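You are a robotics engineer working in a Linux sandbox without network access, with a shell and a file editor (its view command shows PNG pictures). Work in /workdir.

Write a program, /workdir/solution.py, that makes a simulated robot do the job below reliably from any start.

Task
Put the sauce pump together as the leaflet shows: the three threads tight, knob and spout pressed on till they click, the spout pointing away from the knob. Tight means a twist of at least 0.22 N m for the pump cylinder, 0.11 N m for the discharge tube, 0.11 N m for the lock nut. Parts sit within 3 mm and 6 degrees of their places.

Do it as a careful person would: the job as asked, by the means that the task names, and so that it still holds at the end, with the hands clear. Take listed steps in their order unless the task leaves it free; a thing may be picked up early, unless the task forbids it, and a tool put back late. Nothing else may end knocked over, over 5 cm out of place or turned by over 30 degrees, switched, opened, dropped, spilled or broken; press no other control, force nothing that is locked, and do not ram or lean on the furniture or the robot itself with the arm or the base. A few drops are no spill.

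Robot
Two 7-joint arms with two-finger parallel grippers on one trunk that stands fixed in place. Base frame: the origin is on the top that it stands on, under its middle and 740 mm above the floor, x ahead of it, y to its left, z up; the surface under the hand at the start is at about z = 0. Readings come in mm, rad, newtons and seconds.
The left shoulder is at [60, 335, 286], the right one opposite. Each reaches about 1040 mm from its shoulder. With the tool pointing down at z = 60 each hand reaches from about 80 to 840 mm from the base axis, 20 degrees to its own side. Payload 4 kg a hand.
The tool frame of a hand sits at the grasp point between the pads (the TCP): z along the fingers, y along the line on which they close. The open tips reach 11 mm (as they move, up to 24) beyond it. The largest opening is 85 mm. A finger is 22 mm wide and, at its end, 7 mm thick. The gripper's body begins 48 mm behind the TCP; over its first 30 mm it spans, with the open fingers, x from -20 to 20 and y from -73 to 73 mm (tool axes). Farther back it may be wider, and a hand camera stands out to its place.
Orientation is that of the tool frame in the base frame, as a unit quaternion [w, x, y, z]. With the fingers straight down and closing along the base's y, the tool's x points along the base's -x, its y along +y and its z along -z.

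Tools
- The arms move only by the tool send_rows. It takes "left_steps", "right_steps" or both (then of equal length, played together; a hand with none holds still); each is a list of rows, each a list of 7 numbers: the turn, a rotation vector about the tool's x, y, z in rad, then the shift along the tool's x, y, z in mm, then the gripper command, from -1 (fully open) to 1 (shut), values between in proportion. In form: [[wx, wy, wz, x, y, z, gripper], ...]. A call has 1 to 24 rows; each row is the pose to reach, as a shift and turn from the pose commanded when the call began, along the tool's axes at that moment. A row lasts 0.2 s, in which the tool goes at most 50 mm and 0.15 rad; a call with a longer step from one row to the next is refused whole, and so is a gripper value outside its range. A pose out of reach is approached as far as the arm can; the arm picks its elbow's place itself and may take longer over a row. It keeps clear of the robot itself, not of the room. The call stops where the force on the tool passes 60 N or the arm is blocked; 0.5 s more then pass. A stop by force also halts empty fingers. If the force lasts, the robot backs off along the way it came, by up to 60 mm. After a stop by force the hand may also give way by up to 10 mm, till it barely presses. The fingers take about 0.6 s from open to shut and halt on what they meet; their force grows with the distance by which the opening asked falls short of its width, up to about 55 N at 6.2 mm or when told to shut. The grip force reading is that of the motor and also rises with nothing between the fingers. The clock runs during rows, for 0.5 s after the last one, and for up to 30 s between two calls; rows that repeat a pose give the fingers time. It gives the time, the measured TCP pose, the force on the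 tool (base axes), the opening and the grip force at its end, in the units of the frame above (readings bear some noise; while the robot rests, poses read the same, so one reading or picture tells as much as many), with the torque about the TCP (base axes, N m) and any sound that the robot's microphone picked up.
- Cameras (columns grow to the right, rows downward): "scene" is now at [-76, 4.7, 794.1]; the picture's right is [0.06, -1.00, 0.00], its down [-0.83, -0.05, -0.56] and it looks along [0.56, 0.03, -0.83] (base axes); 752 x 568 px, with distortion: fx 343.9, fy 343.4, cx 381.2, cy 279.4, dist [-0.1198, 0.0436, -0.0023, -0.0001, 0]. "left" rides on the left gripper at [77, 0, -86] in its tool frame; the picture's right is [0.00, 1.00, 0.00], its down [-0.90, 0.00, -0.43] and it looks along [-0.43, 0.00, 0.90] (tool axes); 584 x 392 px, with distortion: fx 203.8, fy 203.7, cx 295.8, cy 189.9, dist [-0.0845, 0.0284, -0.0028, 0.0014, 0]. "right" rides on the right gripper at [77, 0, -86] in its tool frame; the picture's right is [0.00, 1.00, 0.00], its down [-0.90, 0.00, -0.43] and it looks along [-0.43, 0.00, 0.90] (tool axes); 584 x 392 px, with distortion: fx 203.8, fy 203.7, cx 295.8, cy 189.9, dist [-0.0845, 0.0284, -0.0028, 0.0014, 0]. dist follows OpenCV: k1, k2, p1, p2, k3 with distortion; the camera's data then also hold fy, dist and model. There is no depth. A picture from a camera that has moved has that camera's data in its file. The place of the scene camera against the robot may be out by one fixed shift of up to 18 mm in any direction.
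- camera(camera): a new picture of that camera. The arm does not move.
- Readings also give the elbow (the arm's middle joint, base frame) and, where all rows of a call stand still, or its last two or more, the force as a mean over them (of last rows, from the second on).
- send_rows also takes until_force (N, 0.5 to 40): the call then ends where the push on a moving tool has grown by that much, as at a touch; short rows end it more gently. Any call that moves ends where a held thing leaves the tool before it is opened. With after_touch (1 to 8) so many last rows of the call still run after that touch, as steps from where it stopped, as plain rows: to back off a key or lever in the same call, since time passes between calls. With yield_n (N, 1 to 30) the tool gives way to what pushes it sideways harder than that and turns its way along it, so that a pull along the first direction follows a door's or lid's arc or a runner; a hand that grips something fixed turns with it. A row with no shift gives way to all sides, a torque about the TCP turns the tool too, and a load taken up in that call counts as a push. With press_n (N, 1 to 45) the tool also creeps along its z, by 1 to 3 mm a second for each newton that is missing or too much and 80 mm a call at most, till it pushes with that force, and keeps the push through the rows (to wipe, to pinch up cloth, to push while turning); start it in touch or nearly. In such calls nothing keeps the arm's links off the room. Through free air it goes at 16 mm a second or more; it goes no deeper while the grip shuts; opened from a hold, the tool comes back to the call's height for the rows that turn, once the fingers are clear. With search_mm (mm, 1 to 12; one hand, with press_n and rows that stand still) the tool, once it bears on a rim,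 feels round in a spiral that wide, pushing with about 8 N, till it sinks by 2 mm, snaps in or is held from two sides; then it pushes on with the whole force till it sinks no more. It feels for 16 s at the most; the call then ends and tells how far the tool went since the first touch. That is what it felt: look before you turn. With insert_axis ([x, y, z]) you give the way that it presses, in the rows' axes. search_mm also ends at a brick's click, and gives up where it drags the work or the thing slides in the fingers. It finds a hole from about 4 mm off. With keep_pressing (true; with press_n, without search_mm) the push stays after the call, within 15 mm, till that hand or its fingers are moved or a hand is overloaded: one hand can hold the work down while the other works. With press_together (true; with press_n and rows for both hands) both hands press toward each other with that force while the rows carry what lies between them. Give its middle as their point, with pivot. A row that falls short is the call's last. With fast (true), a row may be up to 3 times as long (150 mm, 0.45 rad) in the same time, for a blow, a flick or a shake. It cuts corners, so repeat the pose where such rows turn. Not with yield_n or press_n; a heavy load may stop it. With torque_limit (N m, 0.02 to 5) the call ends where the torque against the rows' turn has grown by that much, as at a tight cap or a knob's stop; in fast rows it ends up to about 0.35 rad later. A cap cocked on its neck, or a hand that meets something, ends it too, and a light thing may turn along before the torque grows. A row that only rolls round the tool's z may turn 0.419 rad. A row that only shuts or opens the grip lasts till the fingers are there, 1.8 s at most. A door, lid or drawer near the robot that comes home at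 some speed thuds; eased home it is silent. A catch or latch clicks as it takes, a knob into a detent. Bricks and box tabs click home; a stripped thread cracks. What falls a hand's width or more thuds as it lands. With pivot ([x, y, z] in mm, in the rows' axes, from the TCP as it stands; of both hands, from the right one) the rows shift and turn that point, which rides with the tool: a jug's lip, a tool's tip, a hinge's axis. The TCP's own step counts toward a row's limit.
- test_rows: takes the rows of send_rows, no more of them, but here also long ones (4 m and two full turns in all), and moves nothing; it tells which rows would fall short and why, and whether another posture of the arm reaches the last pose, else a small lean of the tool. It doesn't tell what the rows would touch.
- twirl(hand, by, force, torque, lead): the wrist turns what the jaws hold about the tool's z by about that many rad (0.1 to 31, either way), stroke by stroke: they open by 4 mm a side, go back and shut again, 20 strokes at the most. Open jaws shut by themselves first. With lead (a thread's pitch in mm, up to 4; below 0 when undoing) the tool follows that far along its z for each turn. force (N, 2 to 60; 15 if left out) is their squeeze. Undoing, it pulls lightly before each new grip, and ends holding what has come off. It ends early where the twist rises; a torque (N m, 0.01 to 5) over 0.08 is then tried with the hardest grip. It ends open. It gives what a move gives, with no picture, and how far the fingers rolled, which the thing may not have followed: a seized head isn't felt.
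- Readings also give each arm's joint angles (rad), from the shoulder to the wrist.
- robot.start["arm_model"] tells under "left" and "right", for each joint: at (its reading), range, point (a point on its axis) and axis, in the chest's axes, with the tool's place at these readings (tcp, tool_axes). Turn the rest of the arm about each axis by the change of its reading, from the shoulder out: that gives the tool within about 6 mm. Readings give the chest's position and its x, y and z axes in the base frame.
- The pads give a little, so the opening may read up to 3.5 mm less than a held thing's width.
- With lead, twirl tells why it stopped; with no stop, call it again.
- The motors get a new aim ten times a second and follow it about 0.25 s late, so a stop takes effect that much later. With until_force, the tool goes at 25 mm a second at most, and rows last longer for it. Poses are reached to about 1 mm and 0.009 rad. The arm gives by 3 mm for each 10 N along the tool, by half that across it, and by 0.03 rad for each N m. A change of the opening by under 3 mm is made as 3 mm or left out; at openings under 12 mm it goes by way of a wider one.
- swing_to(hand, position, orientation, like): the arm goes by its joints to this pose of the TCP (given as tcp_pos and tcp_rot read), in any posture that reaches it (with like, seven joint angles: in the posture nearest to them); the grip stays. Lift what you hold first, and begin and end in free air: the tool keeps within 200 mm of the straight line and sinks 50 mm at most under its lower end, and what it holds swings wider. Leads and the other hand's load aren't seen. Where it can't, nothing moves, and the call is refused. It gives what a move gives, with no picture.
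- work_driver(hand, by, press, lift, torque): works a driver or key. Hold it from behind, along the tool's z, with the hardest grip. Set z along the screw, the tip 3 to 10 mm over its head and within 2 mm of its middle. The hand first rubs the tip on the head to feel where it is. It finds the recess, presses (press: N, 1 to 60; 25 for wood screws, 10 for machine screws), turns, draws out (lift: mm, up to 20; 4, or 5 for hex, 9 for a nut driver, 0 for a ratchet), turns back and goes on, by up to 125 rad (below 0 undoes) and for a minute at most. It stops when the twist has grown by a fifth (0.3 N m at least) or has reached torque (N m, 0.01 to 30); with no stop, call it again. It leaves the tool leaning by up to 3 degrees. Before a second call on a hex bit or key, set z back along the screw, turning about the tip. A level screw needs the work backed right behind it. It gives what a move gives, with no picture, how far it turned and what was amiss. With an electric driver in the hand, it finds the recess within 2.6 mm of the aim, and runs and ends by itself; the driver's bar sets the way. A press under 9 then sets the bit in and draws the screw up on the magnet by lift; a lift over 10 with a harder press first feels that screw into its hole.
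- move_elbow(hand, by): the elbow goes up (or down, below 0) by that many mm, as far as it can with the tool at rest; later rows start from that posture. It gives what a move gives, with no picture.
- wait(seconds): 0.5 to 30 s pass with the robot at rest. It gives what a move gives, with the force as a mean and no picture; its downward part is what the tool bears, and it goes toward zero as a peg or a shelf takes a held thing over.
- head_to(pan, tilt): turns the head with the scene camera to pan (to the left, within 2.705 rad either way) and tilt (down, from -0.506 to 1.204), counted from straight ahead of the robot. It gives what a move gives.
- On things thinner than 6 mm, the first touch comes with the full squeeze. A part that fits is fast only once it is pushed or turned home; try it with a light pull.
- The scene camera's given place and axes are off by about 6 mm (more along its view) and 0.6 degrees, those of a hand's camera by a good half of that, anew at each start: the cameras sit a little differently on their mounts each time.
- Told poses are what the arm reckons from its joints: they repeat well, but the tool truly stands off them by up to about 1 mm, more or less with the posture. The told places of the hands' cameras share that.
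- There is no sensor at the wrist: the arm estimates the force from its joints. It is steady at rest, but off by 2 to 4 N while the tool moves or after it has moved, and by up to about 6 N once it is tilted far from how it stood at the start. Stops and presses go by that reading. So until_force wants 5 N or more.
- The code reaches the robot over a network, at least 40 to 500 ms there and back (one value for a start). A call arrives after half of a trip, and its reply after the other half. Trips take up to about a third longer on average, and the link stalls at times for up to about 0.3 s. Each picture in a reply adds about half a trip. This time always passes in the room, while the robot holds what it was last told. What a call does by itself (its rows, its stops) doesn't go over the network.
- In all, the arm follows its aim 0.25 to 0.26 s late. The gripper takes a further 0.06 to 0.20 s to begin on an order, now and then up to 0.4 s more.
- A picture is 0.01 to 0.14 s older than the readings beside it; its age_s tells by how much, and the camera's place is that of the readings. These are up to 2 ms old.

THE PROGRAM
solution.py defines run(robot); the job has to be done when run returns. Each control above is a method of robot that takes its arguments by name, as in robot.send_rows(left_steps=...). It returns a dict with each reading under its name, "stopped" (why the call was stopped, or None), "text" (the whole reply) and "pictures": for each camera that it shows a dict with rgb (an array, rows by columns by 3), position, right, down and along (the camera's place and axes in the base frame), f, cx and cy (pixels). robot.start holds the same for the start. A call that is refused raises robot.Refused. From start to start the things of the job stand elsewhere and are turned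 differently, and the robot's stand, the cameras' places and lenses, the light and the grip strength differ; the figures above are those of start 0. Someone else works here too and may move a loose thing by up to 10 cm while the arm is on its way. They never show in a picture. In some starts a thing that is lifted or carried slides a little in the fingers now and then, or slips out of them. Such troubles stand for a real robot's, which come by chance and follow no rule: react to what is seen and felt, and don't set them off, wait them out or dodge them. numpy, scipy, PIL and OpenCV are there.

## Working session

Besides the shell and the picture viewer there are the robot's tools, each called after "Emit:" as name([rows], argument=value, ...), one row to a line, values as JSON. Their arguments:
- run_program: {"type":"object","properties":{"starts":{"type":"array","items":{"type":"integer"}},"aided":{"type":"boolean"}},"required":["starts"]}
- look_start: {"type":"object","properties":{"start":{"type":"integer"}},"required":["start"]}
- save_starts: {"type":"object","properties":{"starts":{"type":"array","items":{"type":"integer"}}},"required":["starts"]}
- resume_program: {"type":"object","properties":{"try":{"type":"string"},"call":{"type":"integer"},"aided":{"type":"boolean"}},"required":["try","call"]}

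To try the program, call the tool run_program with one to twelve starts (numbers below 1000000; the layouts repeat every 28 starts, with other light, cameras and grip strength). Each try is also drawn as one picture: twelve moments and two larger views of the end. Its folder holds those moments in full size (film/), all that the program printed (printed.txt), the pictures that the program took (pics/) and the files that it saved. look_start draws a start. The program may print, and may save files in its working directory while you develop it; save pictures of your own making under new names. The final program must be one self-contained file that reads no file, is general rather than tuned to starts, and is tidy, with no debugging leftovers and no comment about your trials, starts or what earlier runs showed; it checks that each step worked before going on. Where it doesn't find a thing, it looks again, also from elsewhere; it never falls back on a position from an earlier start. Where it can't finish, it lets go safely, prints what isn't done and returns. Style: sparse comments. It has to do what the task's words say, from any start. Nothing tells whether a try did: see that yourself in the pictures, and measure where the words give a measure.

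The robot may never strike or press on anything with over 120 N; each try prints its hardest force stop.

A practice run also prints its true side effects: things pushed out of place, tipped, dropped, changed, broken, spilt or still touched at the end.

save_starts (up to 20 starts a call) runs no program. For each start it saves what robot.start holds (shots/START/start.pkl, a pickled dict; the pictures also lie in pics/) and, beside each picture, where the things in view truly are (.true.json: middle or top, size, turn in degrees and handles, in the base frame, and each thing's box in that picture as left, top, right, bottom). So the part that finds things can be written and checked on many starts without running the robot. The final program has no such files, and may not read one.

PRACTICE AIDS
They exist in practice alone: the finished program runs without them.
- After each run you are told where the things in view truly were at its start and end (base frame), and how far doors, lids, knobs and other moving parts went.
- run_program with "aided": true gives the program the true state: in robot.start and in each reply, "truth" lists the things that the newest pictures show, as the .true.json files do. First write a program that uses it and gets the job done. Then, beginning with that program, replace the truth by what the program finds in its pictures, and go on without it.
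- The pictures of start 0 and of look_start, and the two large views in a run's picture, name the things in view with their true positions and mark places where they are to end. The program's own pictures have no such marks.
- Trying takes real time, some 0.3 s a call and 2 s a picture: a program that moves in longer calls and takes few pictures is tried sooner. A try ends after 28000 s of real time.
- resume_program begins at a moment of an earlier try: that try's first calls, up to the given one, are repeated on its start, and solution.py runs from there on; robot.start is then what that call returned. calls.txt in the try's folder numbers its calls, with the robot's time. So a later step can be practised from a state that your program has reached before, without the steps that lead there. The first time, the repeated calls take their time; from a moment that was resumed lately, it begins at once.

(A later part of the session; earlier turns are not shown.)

```bash
cd /workdir; cat src/a_base.py src/c_collide.py src/d_arm.py
```

```text
"""Assembles the sauce pump in the order of its leaflet. Units: mm, rad, N."""
import copy
import re
from functools import cached_property

import cv2
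import numpy as np
from scipy.spatial.transform import Rotation

HANDS = ("left", "right")
UP = np.array([0.0, 0.0, 1.0])
EX = np.array([1.0, 0.0, 0.0])
EY = np.array([0.0, 1.0, 0.0])


def unit(v):
    v = np.asarray(v, float)
    return v / np.maximum(np.linalg.norm(v, axis=-1, keepdims=True), 1e-12)


def norm(v):
    return float(np.linalg.norm(v))


def rot(vector):
    return Rotation.from_rotvec(vector).as_matrix()


def rotvec(matrix):
    return Rotation.from_matrix(matrix).as_rotvec()


def heading(angle):
    return np.array([np.cos(angle), np.sin(angle), 0.0])


def angle_between(a, b):
    return float(np.arccos(np.clip(unit(a) @ unit(b), -1, 1)))


def pose(position=(0, 0, 0), axes=None):
    T = np.eye(4)
    T[:3, 3] = position
    if axes is not None:
        T[:3, :3] = axes
    return T


def roll(angle):
    return pose(axes=rot(UP * angle))


def inverse(T):
    return pose(-T[:3, :3].T @ T[:3, 3], T[:3, :3].T)


def apply(T, points):
    return np.asarray(points, float) @ T[:3, :3].T + T[:3, 3]


def shifted(T, by):
    return pose(T[:3, 3] + by, T[:3, :3])


def axes_from(z, x=EX):
    """Right-handed axes with the given z, and x as near the given one as can be."""
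    z = unit(z)
    if abs(z @ unit(x)) > 0.999:
        x = np.roll(x, 1)
    y = unit(np.cross(z, x))
    return np.column_stack([np.cross(y, z), y, z])


def blend(A, B, share):
    turn = rotvec(A[:3, :3].T @ B[:3, :3])
    return pose(A[:3, 3] + share * (B[:3, 3] - A[:3, 3]), A[:3, :3] @ rot(share * turn))


def gap(A, B):
    return norm(A[:3, 3] - B[:3, 3]), norm(rotvec(A[:3, :3].T @ B[:3, :3]))
PALM = -48.0
CAMERA_AT = np.array([77.0, 0.0, -86.0])
CAMERA_AXES = axes_from([-0.4314, 0, 0.9022], EY)


def finger_reach(opening):
    """How far the finger tips stand beyond the TCP."""
    return 24.3 - 0.92 * (57.15 - np.sqrt(57.15**2 - (opening / 2 - 4.9) ** 2))


def lattice(xs, ys, zs, radius):
    return np.array([(x, y, z, radius) for x in xs for y in ys for z in zs], float)


def chain(a, b, radius, spacing=0.8):
    count = int(np.ceil(norm(np.subtract(b, a)) / (spacing * radius))) + 1
    return np.column_stack([np.linspace(a, b, count), np.full(count, radius)])


HAND_BODY = np.vstack([
    lattice((-10, 0, 10), (-24, -12, 0, 12, 24), (-58, -72, -88), 11),
    chain((0, 0, -120), (0, 0, -250), 41, 0.5), lattice((0,), (0,), (-275, -310), 56),
    lattice((-46,), (-9, 9), (-92, -110), 14), lattice((-28, 28), (-14, 14), (-108,), 13),
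    lattice((78, 86), (-5, 5), (-97,), 17), chain((45, 0, -116), (68, 0, -104), 14),
    lattice((45, 68), (-34, -12, 12, 34), (-154,), 17)])


def hand_spheres(opening):
    """The hand as spheres (x, y, z, radius) in the tool frame."""
    tip, y = finger_reach(opening), opening / 2
    knuckle = (62 + 0.04 * opening, -70 - 0.15 * opening)
    finger = np.vstack([
        lattice((-11, 0, 11), (y, y + 7), (tip,), 0),
        lattice((-7.5, 0, 7.5), (y + 3.5,), tip - np.arange(3.5, 36, 6), 3.5),
        lattice((-7, 0, 7), (y + 8,), tip - np.arange(13, 36, 7), 4),
        *[chain((x, y + 8, tip - 44), (x, 13, -78), 8, 1.2) for x in (-12, 0, 12)],
        *[chain((x, y + 21, tip - 43), (x, knuckle[0] - 6, knuckle[1]), 9, 1.2) for x in (-8, 8)],
        *[chain((x, knuckle[0] - 6, knuckle[1]), (x, 34, -88), 9, 1.2) for x in (-6, 6)]])
    return np.vstack([finger, finger * (1, -1, 1, 1), HAND_BODY])


def carried(spheres, poses):
    """Spheres of a rigid body at each of the poses: (poses, spheres, 4)."""
    centres = spheres[:, :3] @ poses[:, :3, :3].transpose(0, 2, 1) + poses[:, None, :3, 3]
    return np.concatenate([centres, np.broadcast_to(spheres[:, 3:], centres.shape[:2] + (1,))], 2)


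class Solid:
    """A box (three half sizes) or an upright cylinder (radius and half height) round the origin of T."""

    def __init__(self, T, half, margin=0.0):
        self.T, self.half, self.margin = T, np.array(half, float), margin

    def distance(self, points):
        p = np.abs((points - self.T[:3, 3]) @ self.T[:3, :3])
        if len(self.half) == 2:
            p = np.stack([np.hypot(p[..., 0], p[..., 1]), p[..., 2]], -1)
        p = p - self.half
        return np.linalg.norm(np.maximum(p, 0), axis=-1) + np.minimum(p.max(axis=-1), 0) - self.margin

    def moved(self, T, margin=0.0):
        return Solid(T @ self.T, self.half, self.margin + margin)

    def hides(self, points, eye, grow):
        """Which of the points it hides from the eye."""
        p, e = (points - self.T[:3, 3]) @ self.T[:3, :3], (eye - self.T[:3, 3]) @ self.T[:3, :3]
        d, half = e - p + 1e-9, self.half + grow
        flat = slice(0, 3) if len(half) == 3 else slice(2, 3)
        h = half if len(half) == 3 else half[1:]
        a, b = (-h - p[:, flat]) / d[:, flat], (h - p[:, flat]) / d[:, flat]
        enter, leave = np.minimum(a, b).max(axis=1), np.maximum(a, b).min(axis=1)
        if len(half) == 2:
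            dd = (d[:, :2] ** 2).sum(1)
            nearest = -(p[:, :2] * d[:, :2]).sum(1) / dd
            inside = nearest**2 - ((p[:, :2] ** 2).sum(1) - half[0] ** 2) / dd
            span = np.where(inside > 0, np.sqrt(np.abs(inside)), -1.0)
            enter, leave = np.maximum(enter, nearest - span), np.minimum(leave, nearest + span)
        return (leave > np.maximum(enter, 0)) & (enter < 1)


def bar(a, b, half_x, half_y):
    a, b = np.array(a, float), np.array(b, float)
    return Solid(pose((a + b) / 2, axes_from(b - a)), (half_x, half_y, norm(b - a) / 2))


def hand_solids(opening):
    """The parts of the hand that stand in a camera's way, in the tool frame."""
    tip, y = finger_reach(opening), opening / 2
    solids = [bar((0, 0, PALM), (0, 0, -100), 15, 38), Solid(pose((0, 0, -200)), (39, 100))]
    for s in (-1, 1):
        solids += [bar((0, s * (y + 3.5), tip), (0, s * (y + 3.5), tip - 38), 11, 3.5),
                   bar((0, s * (y + 9), tip - 9), (0, s * (y + 9), tip - 45), 9, 4),
                   bar((0, s * (y + 9), tip - 38), (0, s * 13, -84), 20, 8),
                   bar((0, s * (y + 4), tip - 43), (0, s * (y + 32), tip - 48), 15, 8),
                   bar((0, s * (y + 23), tip - 43), (0, s * (56 + 0.08 * opening), -85), 15, 10)]
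    return solids


def clearance(spheres, solids, enough=40.0):
    """Least distance of each set of spheres from the solids, told up to `enough`."""
    least = np.full(len(spheres), enough)
    low = (spheres[..., :3] - spheres[..., 3:]).min(axis=1)
    high = (spheres[..., :3] + spheres[..., 3:]).max(axis=1)
    for solid in solids:
        extent = np.abs(solid.T[:3, :3]) @ solid.half[[0, -2, -1]] + solid.margin + enough
        a, b = solid.T[:3, 3] - extent, solid.T[:3, 3] + extent
        near = np.flatnonzero((low < b).all(axis=1) & (high > a).all(axis=1) & (least > -5))
        if len(near):
            s = spheres[near]
            least[near] = np.minimum(least[near], (solid.distance(s[..., :3]) - s[..., 3]).min(axis=1))
    return least
FULLY_OPEN = 85.0


class Trouble(Exception):
    """A step did not go as planned."""


class Dropped(Exception):
    """The held part left the fingers."""


def steps_along(path, shift=45.0, turn=0.14):
    """Poses along a path, as few as the limits of a row allow."""
    cost = [0.0]
    for a, b in zip(path, path[1:]):
        far, turned = gap(a, b)
        cost.append(cost[-1] + max(far / shift, turned / turn, 1e-6))
    marks = np.linspace(0, cost[-1], int(np.ceil(cost[-1])) + 1)[1:]
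    at = np.interp(marks, cost, np.arange(len(path)))
    index = np.minimum(at.astype(int), len(path) - 2)
    return [blend(path[i], path[i + 1], a - i) for i, a in zip(index, at)]


class Arm:
    def __init__(self, rig, name):
        start = rig.robot.start
        self.rig, self.robot, self.name = rig, rig.robot, name
        self.kin = Kinematics(start["arm_model"][name], pose(start["chest position"], np.array(start["chest axes"]).T))
        self.aim = self.T
        self.opening = FULLY_OPEN
        self.part, self.held, self.gripped, self.trail = None, None, FULLY_OPEN, []
        self.mount = inverse(self.T) @ told_place(start["pictures"][name])
        self.correction = np.eye(4)

    def reading(self, key):
        return np.array(self.rig.state[f"{self.name}_{key}"], float)

    @property
    def T(self):
        return pose(self.reading("tcp_pos"), Rotation.from_quat(np.roll(self.reading("tcp_rot"), -1)).as_matrix())

    @property
    def q(self):
        return self.reading("joint angles")

    @property
    def width(self):
        return float(self.reading("grip_width"))

    @property
    def force(self):
        return self.reading("wrist_force")

    def command(self, tool, **arguments):
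        reply = self.rig.state = getattr(self.robot, tool)(**arguments)
        self.rig.heard += sounds(reply)
        return reply

    def send(self, goals, **options):
        """Plays the goals as rows; tells why it stopped, if it did."""
        grip = float(np.clip(1 - self.opening / 42.6, -1, 1))
        for first in range(0, len(goals), 24):
            steps = inverse(self.aim) @ np.array(goals[first:first + 24])
            rows = [[*map(float, rotvec(s[:3, :3])), *map(float, s[:3, 3]), grip] for s in steps]
            stopped = self.command("send_rows", **{f"{self.name}_steps": rows}, **options)["stopped"]
            last = self.aim @ steps[-1]
            self.aim = self.T if stopped or "press_n" in options else pose(last[:3, 3], axes_from(last[:3, 2], last[:3, 0]))
            if stopped and self.part and "left the tool" in stopped:
                raise Dropped(f"the {self.part.name} slipped from the fingers")
            if stopped:
                return stopped
        return None

    def move(self, *goals, shift=45.0, turn=0.14, **options):
        return self.send(steps_along([self.aim, *goals], shift, turn), **options)

    def grip(self, opening, rows=1):
        self.opening = opening
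        return self.send([self.aim] * rows)

    def aimed_at(self, goal):
        """The pose to command so that the tool, lagging as it does now, comes to the goal."""
        return goal @ inverse(self.T) @ self.aim

    def settle(self, goal, within=0.35, tries=3):
        for _ in range(tries):
            far, turned = gap(self.T, goal)
            if far < within and turned < 0.006:
                break
            self.move(self.aimed_at(blend(self.T, goal, 0.85)))

    def links(self, q):
        _, points, _ = self.kin.forward(q)
        shares = np.linspace(0, 1, 6)[:, None]
        centres = np.concatenate([points[:, None, a] + shares * (points[:, None, b] - points[:, None, a])
                                  for a, b in ((2, 3), (3, 5))], 1)
        return np.concatenate([centres, np.full(centres.shape[:2] + (1,), 60.0)], 2)

    def body(self):
        """The hand and what it holds, as spheres."""
        load = apply(self.held, self.part.skin) if self.part else np.zeros((0, 3))
        return np.vstack([hand_spheres(max(self.opening, self.width)), np.pad(load, ((0, 0), (0, 1)), constant_values=2.0)])

    def effort(self, goals, solids):
        """How awkward each goal is for the arm; infinite where it is out of reach."""
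        costs = np.full(len(goals), np.inf)
        for flipped, (q, reached) in enumerate(self.kin.postures(goals) if len(goals) else ()):
            margin = np.maximum(self.kin.margin(q), 0.01)
            fine = reached & (margin > 0.1) & (clearance(self.links(q), solids) > 12)
            cost = 2.0 * flipped + 0.12 * np.abs(q - self.q).max(axis=1) + 0.25 / margin
            costs = np.minimum(costs, np.where(fine, cost, np.inf))
        return costs

    def track(self, path):
        """The joint angles that the controller will take along the path, and whether each pose is within reach."""
        q, taken = self.q, []
        for goal in path:
            q, reached = self.kin.solve(goal[None], q, 3)
            taken.append((q[0], reached[0]))
        return map(np.array, zip(*taken))

    def can_follow(self, path, solids):
        q, reached = self.track(path)
        return reached[-1] and self.kin.margin(q[min(1, len(q) - 1):]).min() > 0.03 and clearance(self.links(q), solids).min() > 5

    def raised(self, T, height):
        """The pose lifted to a height, drawn in where the arm would be too short."""
        T = shifted(T, UP * max(0.0, height - T[2, 3]))
        way = apply(T, [0, 0, -310]) - self.kin.points[1]
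        room = np.sqrt(max(715.0**2 - way[2] ** 2, 1.0))
        return shifted(T, -unit(way * (1, 1, 0)) * max(0.0, norm(way[:2]) - room))

    def routes(self, goal):
        start = self.T
        yield [start, goal]
        floor = max(start[2, 3], goal[2, 3])
        for height in [floor + 40] + [h for h in (190, 250, 320, 400) if h > floor + 60]:
            a, b = self.raised(start, height), self.raised(goal, height)
            yield [start, a, b, goal]
            out, back = (T @ pose((0, 0, -70)) for T in (start, goal))
            yield [start, out, self.raised(out, height), self.raised(back, height), back, goal]
            here = self.kin.solve(a[None], self.q)[0][0]
            for there, reached in self.kin.postures(b[None]):
                if reached[0]:
                    yield [start, a, *self.kin.forward(np.linspace(here, there[0], 14)[1:-1])[0], b, goal]

    def route(self, goal, solids, onward, margin):
        body = self.body()
        ends = clearance(carried(body, np.array([self.T, goal])), solids)
        for way in self.routes(goal):
            path = np.array(steps_along(way, 12.0, 0.07))
            to_end = np.array([[gap(T, end)[0] for end in (self.T, goal)] for T in path])
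            needed = np.minimum(margin, (ends - 1.5 + 0.1 * to_end).min(axis=1))
            if (clearance(carried(body, path), solids) < needed).any():
                continue
            if self.can_follow(steps_along(way + list(onward), 30.0, 0.12), solids):
                return way
        return None

    def lift_elbow(self, tolerated):
        best, reached = self.kin.solve(self.T[None], self.q, 40, 0.5)
        rise = self.kin.forward(best)[1][0, 3, 2] - self.reading("elbow")[2]
        if reached[0] and rise > tolerated:
            self.command("move_elbow", hand=self.name, by=float(rise))
            self.aim = self.T

    def swing(self, goal, solids):
        """Changes posture high above the work."""
        for height in (380, 450):
            a, b = self.raised(self.T, height), self.raised(goal, height)
            way = self.route(a, solids, (), 10.0)
            for there, reached in self.kin.postures(b[None]) if way else ():
                if reached[0]:
                    self.move(*way[1:])
                    turn = np.roll(Rotation.from_matrix(b[:3, :3]).as_quat(), 1)
                    try:
                        self.command("swing_to", hand=self.name, position=b[:3, 3].tolist(),
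                                     orientation=turn.tolist(), like=there[0].tolist())
                    except self.robot.Refused:
                        way = [a, a]
                        continue
                    self.aim = self.T
                    return

    def back_out(self, solids):
        """Returns to a high pose that the arm has passed before."""
        for T in [T for T in reversed(self.trail) if T[2, 3] > self.T[2, 3] + 30][:6]:
            way = self.route(T, solids, (), 6.0)
            if way:
                self.move(*way[1:])
                return

    def travel(self, goal, solids, onward=(), margin=14.0):
        """Goes to the goal clear of the solids, in a posture from which the onward poses can be reached too."""
        self.lift_elbow(45.0)
        for remedy in (lambda: self.lift_elbow(4.0), lambda: self.swing(goal, solids), lambda: self.back_out(solids),
                       lambda: self.swing(goal, solids), None):
            way = self.route(goal, solids, onward, margin) or self.route(goal, solids, onward, 3.0)
            if way:
                self.aim, self.trail = self.T, (self.trail + way[:-1])[-30:]
                stopped = self.move(*way[1:])
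                far, turned = gap(self.T, goal)
                if not stopped and far < 6 and turned < 0.05:
                    return
            if remedy:
                remedy()
        raise Trouble(f"the {self.name} arm found no way to {goal[:3, 3].round()}")

    def camera_pose(self, eye, towards, down):
        """The tool pose that puts the camera at `eye`, looking at a point."""
        along = unit(towards - eye)
        return pose(eye, axes_from(along, np.cross(down, along))) @ inverse(self.mount)

    def picture(self):
        return View(self.robot.camera(camera=self.name)["pictures"][self.name], self)


def told_place(picture):
    return pose(picture["position"], axes_from(picture["along"], picture["right"]))


def sounds(reply):
    return [line for line in reply["text"].splitlines() if re.search(r"sound|heard|click|thud|crack", line)]
```

```bash
cd /workdir; cat src/g_parts.py src/i_bench.py
```

```text
BOARD_TOP, BODY_TOP = 12.0, 26.0
BOARD_MIDDLE, BOARD_HALF = np.array([0.0, -45.0]), np.array([290.0, 140.0])
BIG_PORT, SMALL_PORT = -24.0, 38.0
SPINS = np.arange(16) * np.pi / 8
PEGS = [(250, -50, 3, 21), (125, -50, 5.2, 21), (210, 30, 5.2, 27), (150, 35, 9.2, 23), (-200, -120, 3, 21),
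        (-195, -50, 4.6, 25), (0, -105, 6.5, 15), (-60, -105, 7.5, 15), (-240, 35, 20, 22), (-130, -105, 16, 25),
        (60, -105, 4, 25), (-258.3, -120, 4, 25), (-258.3, -55, 4, 25), (165, -135, 18, 20), (245, -135, 18, 20)]


def ring(bore, radius, height):
    return lathe((bore, 0), (radius, 0), (radius, height), (bore, height))


BOARD = block((*BOARD_MIDDLE, BOARD_TOP / 2), (*BOARD_HALF, BOARD_TOP / 2), 12)
BODY = (block((0, 0, 18.8), (56.1, 27.1, 6.8))
        + lathe((15.3, BODY_TOP), (15.3, 38), (9.5, 38)).moved(pose((BIG_PORT, 0, 0)))
        + lathe((10.3, BODY_TOP), (10.3, 38), (8, 38)).moved(pose((SMALL_PORT, 0, 0))))
LEAFLET = (block((0, 0, 148.5), (210, 1.5, 148.5), 15).moved(pose((0, -95, 1), rot(-0.47 * EX)))
           + block((0, 0, 1), (210, 96, 1), 15))


def grasp(centre, width, depth, pitch=0.0, side=1, azimuth=0.0):
    """The tool in a part's frame: leaning by pitch from the part's top, the tips `depth` past the centre."""
    z = -np.cos(pitch) * UP - np.sin(pitch) * heading(azimuth)
    y = side * heading(azimuth + np.pi / 2)
    return pose(centre + z * (depth - finger_reach(width)), np.column_stack([np.cross(y, z), y, z]))


class Part:
    """A part of the pump. Its frame stands on the middle of its lower end, as it is mounted.

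    grips: height, radius and tip depths of each place that the fingers can take; the first one serves to mount it.
    tilts: the angles of its axis at which it can rest. leans: those of the hand when it is mounted.
    usual: how well it matches a picture of itself. marked: which of its solids bear the colour.
    """

    def __init__(self, name, shape, colour, grips, tilts=(0,), leans=(0,), home=None, squeeze=7.0, layer="tones",
                 usual=0.6, marked=slice(None)):
        self.name, self.shape, self.colour, self.grips = name, shape, colour, grips
        self.tilts, self.leans, self.home = np.radians(tilts), np.radians(leans), home and pose(home)
        self.squeeze, self.layer, self.usual, self.marked = squeeze, layer, usual, marked
        self.round, self.spins, self.T, self.seat = bool(grips), SPINS, None, None
        self.skin = skin(shape.solids)
        self.middle = (self.skin.min(axis=0) + self.skin.max(axis=0)) / 2
        self.size = np.linalg.norm(self.skin - self.middle, axis=1).max()
        self.height = self.skin[:, 2].max()

    @cached_property
    def core(self):
        """Points just under its coloured surface."""
        sizes = [(s.T, s.half + s.margin) for s in self.shape.solids[self.marked]]
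        return thinned(skin([Solid(T, np.maximum(half - 3, 0.45 * half)) for T, half in sizes]), 24)

    @property
    def centre(self):
        return apply(self.T, self.middle)

    def solids(self, T=None):
        return [s.moved(self.T if T is None else T) for s in self.shape.solids]

    def grasps(self, mounting):
        """Each way to hold it: the tool's pose in its frame, the width held and a cost."""
        pitches = self.leans if mounting else np.radians(np.arange(0, 181, 15))
        return [(grasp(z * UP, 2 * radius, depth, pitch, side) @ pose(aside * EX), 2 * radius,
                 0.5 * k + 0.4 * j + 2.0 * pitch * mounting + 0.25 * abs(aside))
                for k, (z, radius, depths) in enumerate(self.grips[:1] if mounting else self.grips)
                for j, depth in enumerate(depths) for pitch in pitches for side in (1, -1)
                for aside in ((0, 6, -6) if self.size < 25 and (pitch or not mounting or len(self.tilts) == 1) else (0,))]

    def rests(self):
        return [rot(EY * tilt) for tilt in self.tilts]


class Ball(Part):
    def __init__(self, name, radius, colour):
        super().__init__(name, ball(radius), colour, [(radius, radius, (4.0, 2.0))], leans=(0, 20, 40), squeeze=3.0)
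        self.shape.solids = [Solid(pose(UP * radius), (0, 0), radius)]
        self.middle, self.size, self.height = UP * radius, radius, 2 * radius
        self.skin = self.middle + radius * np.vstack([np.eye(3), -np.eye(3)])


class Seal(Part):
    """A soft ring: it buckles in any but the lightest grip, and holds best by its flats."""

    def __init__(self):
        super().__init__("seal", ring(16.8, 22.5, 5), "red", [(2.5, 22.5, (5.5,))], home=(-130, -105, 20), squeeze=1.9)
        self.home, self.spins = self.home @ roll(np.radians(15)), np.radians(np.arange(0, 360, 30))


class Plate(Part):
    def __init__(self):
        shape = block((0, 0, 2.5), (60, 28, 2.5))
        for u, radius in ((BIG_PORT, 10.3), (SMALL_PORT, 7.1)):
            shape += hole((u, 0, 5), radius)
        super().__init__("bridge plate", shape, "black", [], home=(205, -135, 21))

    def grasps(self, mounting):
        return [(grasp(np.array([u, 0, 2.5]), 56, depth, pitch, side), 56.0, 0.1 * abs(u - 20) + 0.2 * (7 - depth) + 2 * abs(pitch))
                for u in (20, 30) for depth in (7, 1.5) for pitch in (0, 0.3, -0.3) for side in (1, -1)]


class Spout(Part):
    def __init__(self):
        shape = lathe((6.4, 0), (10.8, 0), (10.8, 15.3), (10.8, 20.2), (6.3, 24.3)) + pipe(
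            [(0, 0, 24.3), (0, 0, 34.5), (2.3, 0, 39.8), (7.5, 0, 42), (45, 0, 42.6), (51.6, 0, 39.7), (62, 0, 24.8)], 5.9)
        super().__init__("spout", shape, "red", [])

    def grasps(self, mounting):
        ways = [(grasp(z * UP, 21.6, depth, pitch, side, azimuth), 21.6, 1.5 * abs(pitch - 0.8) + 0.1 * (9 - depth))
                for z in (10,) for depth in (9, 6) for pitch in np.radians((30, 40, 50, 60, 70, 80, 90))
                for azimuth in (np.pi / 2, -np.pi / 2) for side in (1, -1)]
        if mounting:
            return ways
        along = pose((26, 0, 42.3), rot(EY * np.pi / 2))
        return ways + [(along @ grasp(np.zeros(3), 11.8, depth, pitch, side, azimuth), 11.8, 0.5)
                       for depth in (6, 3.5) for pitch in np.radians((45, 70, 90, 110, 135))
                       for azimuth in (np.pi / 2, -np.pi / 2) for side in (1, -1)]

    def rests(self):
        return [rot(EX * np.radians(tilt)) for tilt in (102, -102, 80, -80)]


def thinned(items, count):
    return items[np.random.default_rng(0).permutation(len(items))[:count]]


def skin(solids):
    """Points spread over the outside of the solids."""
    points = []
    for s in solids:
        spans = [np.linspace(-h, h, 2 + int(h / 6)) for h in s.half]
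        if len(spans) == 2:
            angles = np.linspace(0, 2 * np.pi, 4 * (2 + int(s.half[0] / 10)), endpoint=False)
            local = [s.half[0] * heading(a) + z * UP for a in angles for z in spans[1]]
        else:
            local = lattice(*spans, 0)[:, :3]
        points.append(apply(s.T, local))
    return np.vstack(points)


def kit():
    """The parts in the leaflet's order."""
    cylinder = lathe((16.5, 0), (19.6, 0), (19.6, 2.4), (20.7, 2.4), (20.7, 15.4), (20.3, 15.4), (20.3, 84.6), (16.5, 84.6))
    tube = lathe((11.3, 0), (14.6, 0), (14.6, 17.5), (7.5, 24), (7.5, 74.5), (11.7, 74.5), (11.7, 90.5), (5.7, 90.5),
                 (5.7, 135), (3.7, 135))
    plunger = lathe((0, 0), (16.1, 0), (16.1, 14.5), (3.9, 14.5), (3.9, 167.3), (3.0, 168.5), (0, 168.5))
    bush = lathe((4.2, 0), (9.2, 0), (9.2, 5.2), (14, 5.2), (14, 15), (4.2, 15))
    knob = lathe((4.5, 0), (10.5, 0), (10.5, 12), (18.9, 15.2), (18.9, 24.3), (13.1, 31.2), (0, 31.2))
    collars = [Part(f"{which} collar", ring(4.4, 11.3, 10), "blue", [(5, 11.3, (4, 2))], (0, 90), (0, 15, 30),
                    home=(-258.3, v, 17), squeeze=4.0) for which, v in (("first", -55), ("second", -120))]
    return [
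        Part("body", BODY, "steel", [], usual=0.5, marked=slice(1)),
        Ball("white ball", 8.0, "white"),
        Ball("blue ball", 6.5, "blue"),
        Seal(),
        Part("cylinder", cylinder, "steel", [(68, 20.3, (10, 14)), (50, 20.3, (12, 8))], (0, 90, 180)),
        Part("discharge tube", tube, "steel", [(82.5, 11.7, (7.5, 5)), (60, 7.5, (8, 5)), (112, 5.7, (7, 4))], (0, 92.3, 84),
             usual=0.42),
        Part("plunger", plunger, "white", [(150, 3.9, (10,)), (60, 3.9, (7, 4)), (90, 3.9, (6, 3))], (0, 94.5),
             usual=0.4, marked=slice(1)),
        Plate(),
        Part("lock nut", ring(6.9, 13.6, 12), "brass", [(6, 13.6, (3.5, 2))], (0, 45, 90)),
        Part("guide bush", bush, "white", [(10.1, 14, (4, 2, 1))], (0, 45, 90, 135, 180), (25, 32), squeeze=4.0),
        *collars,
        Part("spring", ring(7, 9, 50), "wire", [(36, 9, (7, 4)), (25, 9, (7, 4)), (14, 9, (7, 4))], (0, 90), squeeze=3.0,
             layer="grain", usual=0.38),
        Part("washer", ring(4.6, 11.9, 5), "red", [(2.5, 11.9, (5,))], leans=(0, 15, 30), home=(60, -105, 21), squeeze=4.0),
        Part("knob", knob, "black", [(20, 18.9, (6, 4, 9)), (6, 10.5, (4,))], (0, 55, 70, 90, 180), usual=0.65),
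        Spout()]
TABLE = Solid(pose((500, 0, -50)), (2000, 2000, 50))
POSTS = [Solid(pose((60, y, 150)), (60, 190)) for y in (-335, 335)] + [Solid(pose((-60, 0, 400)), (70, 50, 450))]
TOOL_DOWN = axes_from(-UP, -EX)
PARKING = {"left": pose((300, 450, 350), TOOL_DOWN), "right": pose((420, -520, 380), TOOL_DOWN)}
SURVEY = {"right": [(-330, 60, 305, 0.0), (-340, -80, 305, -0.8), (-200, -100, 305, -1.6), (-130, 70, 305, -0.8)],
          "left": [(60, 40, 400, 3.1), (230, 70, 305, 3.1), (230, -120, 305, 2.3), (30, -150, 305, 1.6),
                   (40, 70, 305, 1.6), (-130, 0, 305, 2.3)]}
ALIKE = 0.55


class Bench:
    """The robot, and what it knows of the things before it."""

    def __init__(self, robot):
        self.robot, self.state, self.heard = robot, robot.start, []
        self.arms = {name: Arm(self, name) for name in HANDS}
        self.parts = {part.name: part for part in kit()}
        self.body = self.parts["body"]
        self.body.seat = np.eye(4)
        self.board, self.fixtures, self.mistaken, self.failures, self.moved = None, [], [], {}, {}

    def surfaces(self):
        return [TABLE, BOARD.solids[0].moved(self.board)]

    def things(self, *without):
        return self.fixtures + [solid for part in self.parts.values() if part.T is not None and part not in without
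                                for solid in part.solids()]

    def solids(self, *without):
        return self.surfaces() + self.things(*without)

    def loose(self):
        held = [arm.part for arm in self.arms.values()]
        return [part for part in self.parts.values() if part.seat is None and part not in held]

    def make_way(self, arm, solids=None):
        """Parks the other arm."""
        for other in self.arms.values():
            if other is not arm and gap(other.T, PARKING[other.name])[0] > 30:
                other.travel(PARKING[other.name], solids or self.solids())

    def unknown_room(self):
        """Where things may be, as long as they haven't been seen."""
        return [TABLE, *POSTS, Solid(self.board @ pose((0, -40, 90)), (420, 200, 85)),
                Solid(self.board @ pose((0, 330, 135)), (380, 115, 135))]

    def view_from_above(self, arm, place, roll, solids):
        """A picture from a place over the board, or from as near to it as the arm gets."""
        eye, down = apply(self.board, place), rot(UP * roll) @ -self.board[:3, 1]
        inward = unit((arm.kin.points[1] - eye) * (1, 1, 0))
        poses = np.array([arm.camera_pose(eye + back * inward, eye + back * inward - UP + 0.2 * d, d)
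                          for back in range(0, 181, 30) for d in (rot(UP * turn) @ down for turn in (0, 0.8, -0.8))])
        costs = arm.effort(poses, solids) + 0.2 * np.arange(len(poses))
        costs[clearance(carried(arm.body(), poses), solids) < 8] = np.inf
        for k in [k for k in np.argsort(costs) if np.isfinite(costs[k])][:3]:
            try:
                arm.travel(poses[k], solids)
                return [arm.picture()]
            except Trouble:
                continue
        return []

    def survey(self, solids, aside=0.0):
        views = []
        for name, places in SURVEY.items():
            arm = self.arms[name]
            self.make_way(arm, solids)
            arm.grip(FULLY_OPEN)
            for u, v, z, roll in places:
                views += self.view_from_above(arm, (u + aside, v + aside, z), roll, solids)
        return views

    def scene(self):
        return View(self.robot.camera(camera="scene")["pictures"]["scene"])

    def get_bearings(self):
        """Finds the board, the leaflet and the parts, and learns how the cameras sit on the hands."""
        for arm in self.arms.values():
            arm.move(shifted(arm.T, UP * max(1.0, 360 - arm.T[2, 3])))
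        for arm in self.arms.values():
            arm.travel(PARKING[arm.name], [Solid(pose((500, 0, 0)), (2000, 2000, 280))])
        overview = self.scene()
        self.board = find_board(overview)
        for tilt in (1.15, 0.8):
            if self.board is None:
                self.robot.head_to(pan=0.0, tilt=tilt)
                overview = self.scene()
                self.board = find_board(overview)
        if self.board is None:
            raise Trouble("the board is not to be seen")
        views = self.survey(self.unknown_room())
        homed = [part for part in self.parts.values() if part.home is not None]
        scenery = sum((part.shape.moved(part.home) for part in homed), BOARD + BODY)
        turned = self.board @ pose((*2 * BOARD_MIDDLE, 0), rot(UP * np.pi))
        self.board, _ = max((fit(scenery, T, views, freedom((16, 16, 0), (0, 0, 0.02))) for T in (self.board, turned)),
                            key=lambda f: f[1])
        self.board, support = adjust(scenery, self.board, views, 8.0)
        if support < 0.3:
            raise Trouble("the board does not look as it should")
        leaflet, support = find_leaflet(overview, self.board, views)
        stand = LEAFLET.solids + [Solid(pose((0, 40, 80)), (170, 55, 80))]
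        self.body.T = self.board
        self.fixtures = POSTS + [
            Solid(self.board @ pose((u, v, top / 2)), (radius, top / 2)) for u, v, radius, top in PEGS] + (
            [s.moved(leaflet, 0.5) for s in stand] if support > 0.2 else self.unknown_room()[-1:])
        for part in homed:
            T, likeness = settle_on(part, self.board @ part.home, views, POSTS, 1.0, self.board)
            part.T = T if likeness > ALIKE else None
        self.search(views, (-540, -290), (480, 250))
        for arm in reversed(self.arms.values()):
            self.make_way(arm)
            views += self.study(arm, self.over_body(arm), self.board[:3, 3] + 30 * UP)
        self.board, _ = adjust(scenery, self.board, views, 3.0, self.things(self.body, *homed)[len(self.fixtures):])
        self.body.T = self.board

    def over_body(self, arm):
        poses = np.array([self.board @ pose(UP * z, rot(UP * turn) @ TOOL_DOWN)
                          for z in (100, 150, 220) for turn in np.arange(0, 6.2, np.pi / 4)])
        costs = arm.effort(poses, self.solids()) + poses[:, 2, 3] / 50
        costs[clearance(carried(arm.body(), poses), self.solids()) < 15] = np.inf
        return poses[np.argmin(costs)]

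    def search(self, views, low, high):
        """Looks for all missing parts within a rectangle on the board's axes."""
        missing = [part for part in self.loose() if part.T is None]
        known = self.things()
        maps = Search(views, self.board, known, low, high)
        finds = [(*settle_on(part, T, views, known, 3.5, self.board), part) for part in missing for T in maps.proposals(part, 4)]
        for T, likeness, part in sorted(finds, key=lambda f: -f[1]):
            centre = apply(T, part.middle)
            if part.T is not None or likeness < 0.4 or any(p is part and norm(c - centre) < 8 for p, c in self.mistaken):
                continue
            if likeness < 0.9:
                T, likeness = polish(part, (T, likeness), views, known, 8, self.board)
            if likeness > ALIKE and not self.occupied(part, T):
                part.T = T

    def occupied(self, part, T):
        points = apply(T, thinned(skin([Solid(s.T, 0.5 * s.half) for s in part.shape.solids]), 60))
        inside = [solid.distance(points) < 1 for solid in self.things(part)]
        return np.any(inside, axis=0).mean() > 0.15

    def search_around(self, views, point, reach=150):
        middle = apply(inverse(self.board), point)[:2]
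        self.search(views, middle - reach, middle + reach)

    def locate(self, part, near=None):
        """Makes sure that the part's place is known, looking again and from elsewhere if need be."""
        if part.T is None and near is not None:
            arm = min(self.arms.values(), key=lambda a: norm(a.kin.points[1] - near))
            self.make_way(arm)
            arm.grip(FULLY_OPEN)
            u, v, _ = apply(inverse(self.board), near)
            views = [view for du, dv in ((-70, 0), (70, 0), (0, -70))
                     for view in self.view_from_above(arm, (u + du, min(v, 90) + dv, 310), SURVEY[arm.name][1][3], self.solids())]
            self.search_around(views, near, 240)
        for aside in (0.0, -50.0):
            if part.T is None:
                views = self.survey(self.solids(), aside)
                self.recheck(views)
                self.search(views, (-620, -330), (560, 330))
                self.mistaken = []
        if part.T is None:
            raise Trouble(f"the {part.name} is not to be found")

    def recheck(self, views, *without):
        """Forgets the places of loose parts that are plainly no longer there. Gives those places."""
        gone = []
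        for part in self.loose():
            if part.T is not None and part not in without:
                others, points = self.things(part), apply(part.T, part.core)
                clear = [v for v in views if norm(v.eye - part.centre) < 380 and v.sees(points, others, 25).mean() > 0.8]
                if clear and settle_on(part, part.T, clear, others, 2.0, self.board)[1] < 0.4:
                    gone.append(part.centre)
                    part.T = None
        return gone

    def study(self, arm, T, point, onward=(), aside=0 * EX):
        """Two pictures of a point: one with the tool turned about it, and one from near T."""
        solids, views = self.solids(), []
        for turns, beyond in (((1.57, -1.57, 1.1, -1.1, 0.6, -0.6), ()), ((0.0,), onward)):
            choices = [(turn, lift, share) for turn in turns for lift in (0, 25, 60, 110) for share in (1, 0)]
            poses = np.array([motion(np.r_[0, 0, lift, 0, 0, turn], point) @ T @ pose(aside * share)
                              for turn, lift, share in choices])
            costs = arm.effort(poses, solids) + [1.2 * abs(abs(turn) - 1.57) + lift / 50 - share for turn, lift, share in choices]
            room = clearance(carried(arm.body(), poses), solids)
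            costs += np.where(room > min(8.0, room.max() - 1), 0, np.inf)
            eyes = (poses @ arm.mount)[:, :3, 3]
            costs += [3 * any(s.hides(point[None], eye, 0)[0] and s.distance(point) > 1 for s in solids) for eye in eyes]
            for k in [k for k in np.argsort(costs) if np.isfinite(costs[k])][:2]:
                try:
                    arm.travel(poses[k], solids, beyond)
                except Trouble:
                    continue
                views.append(arm.picture())
                break
        return views
```

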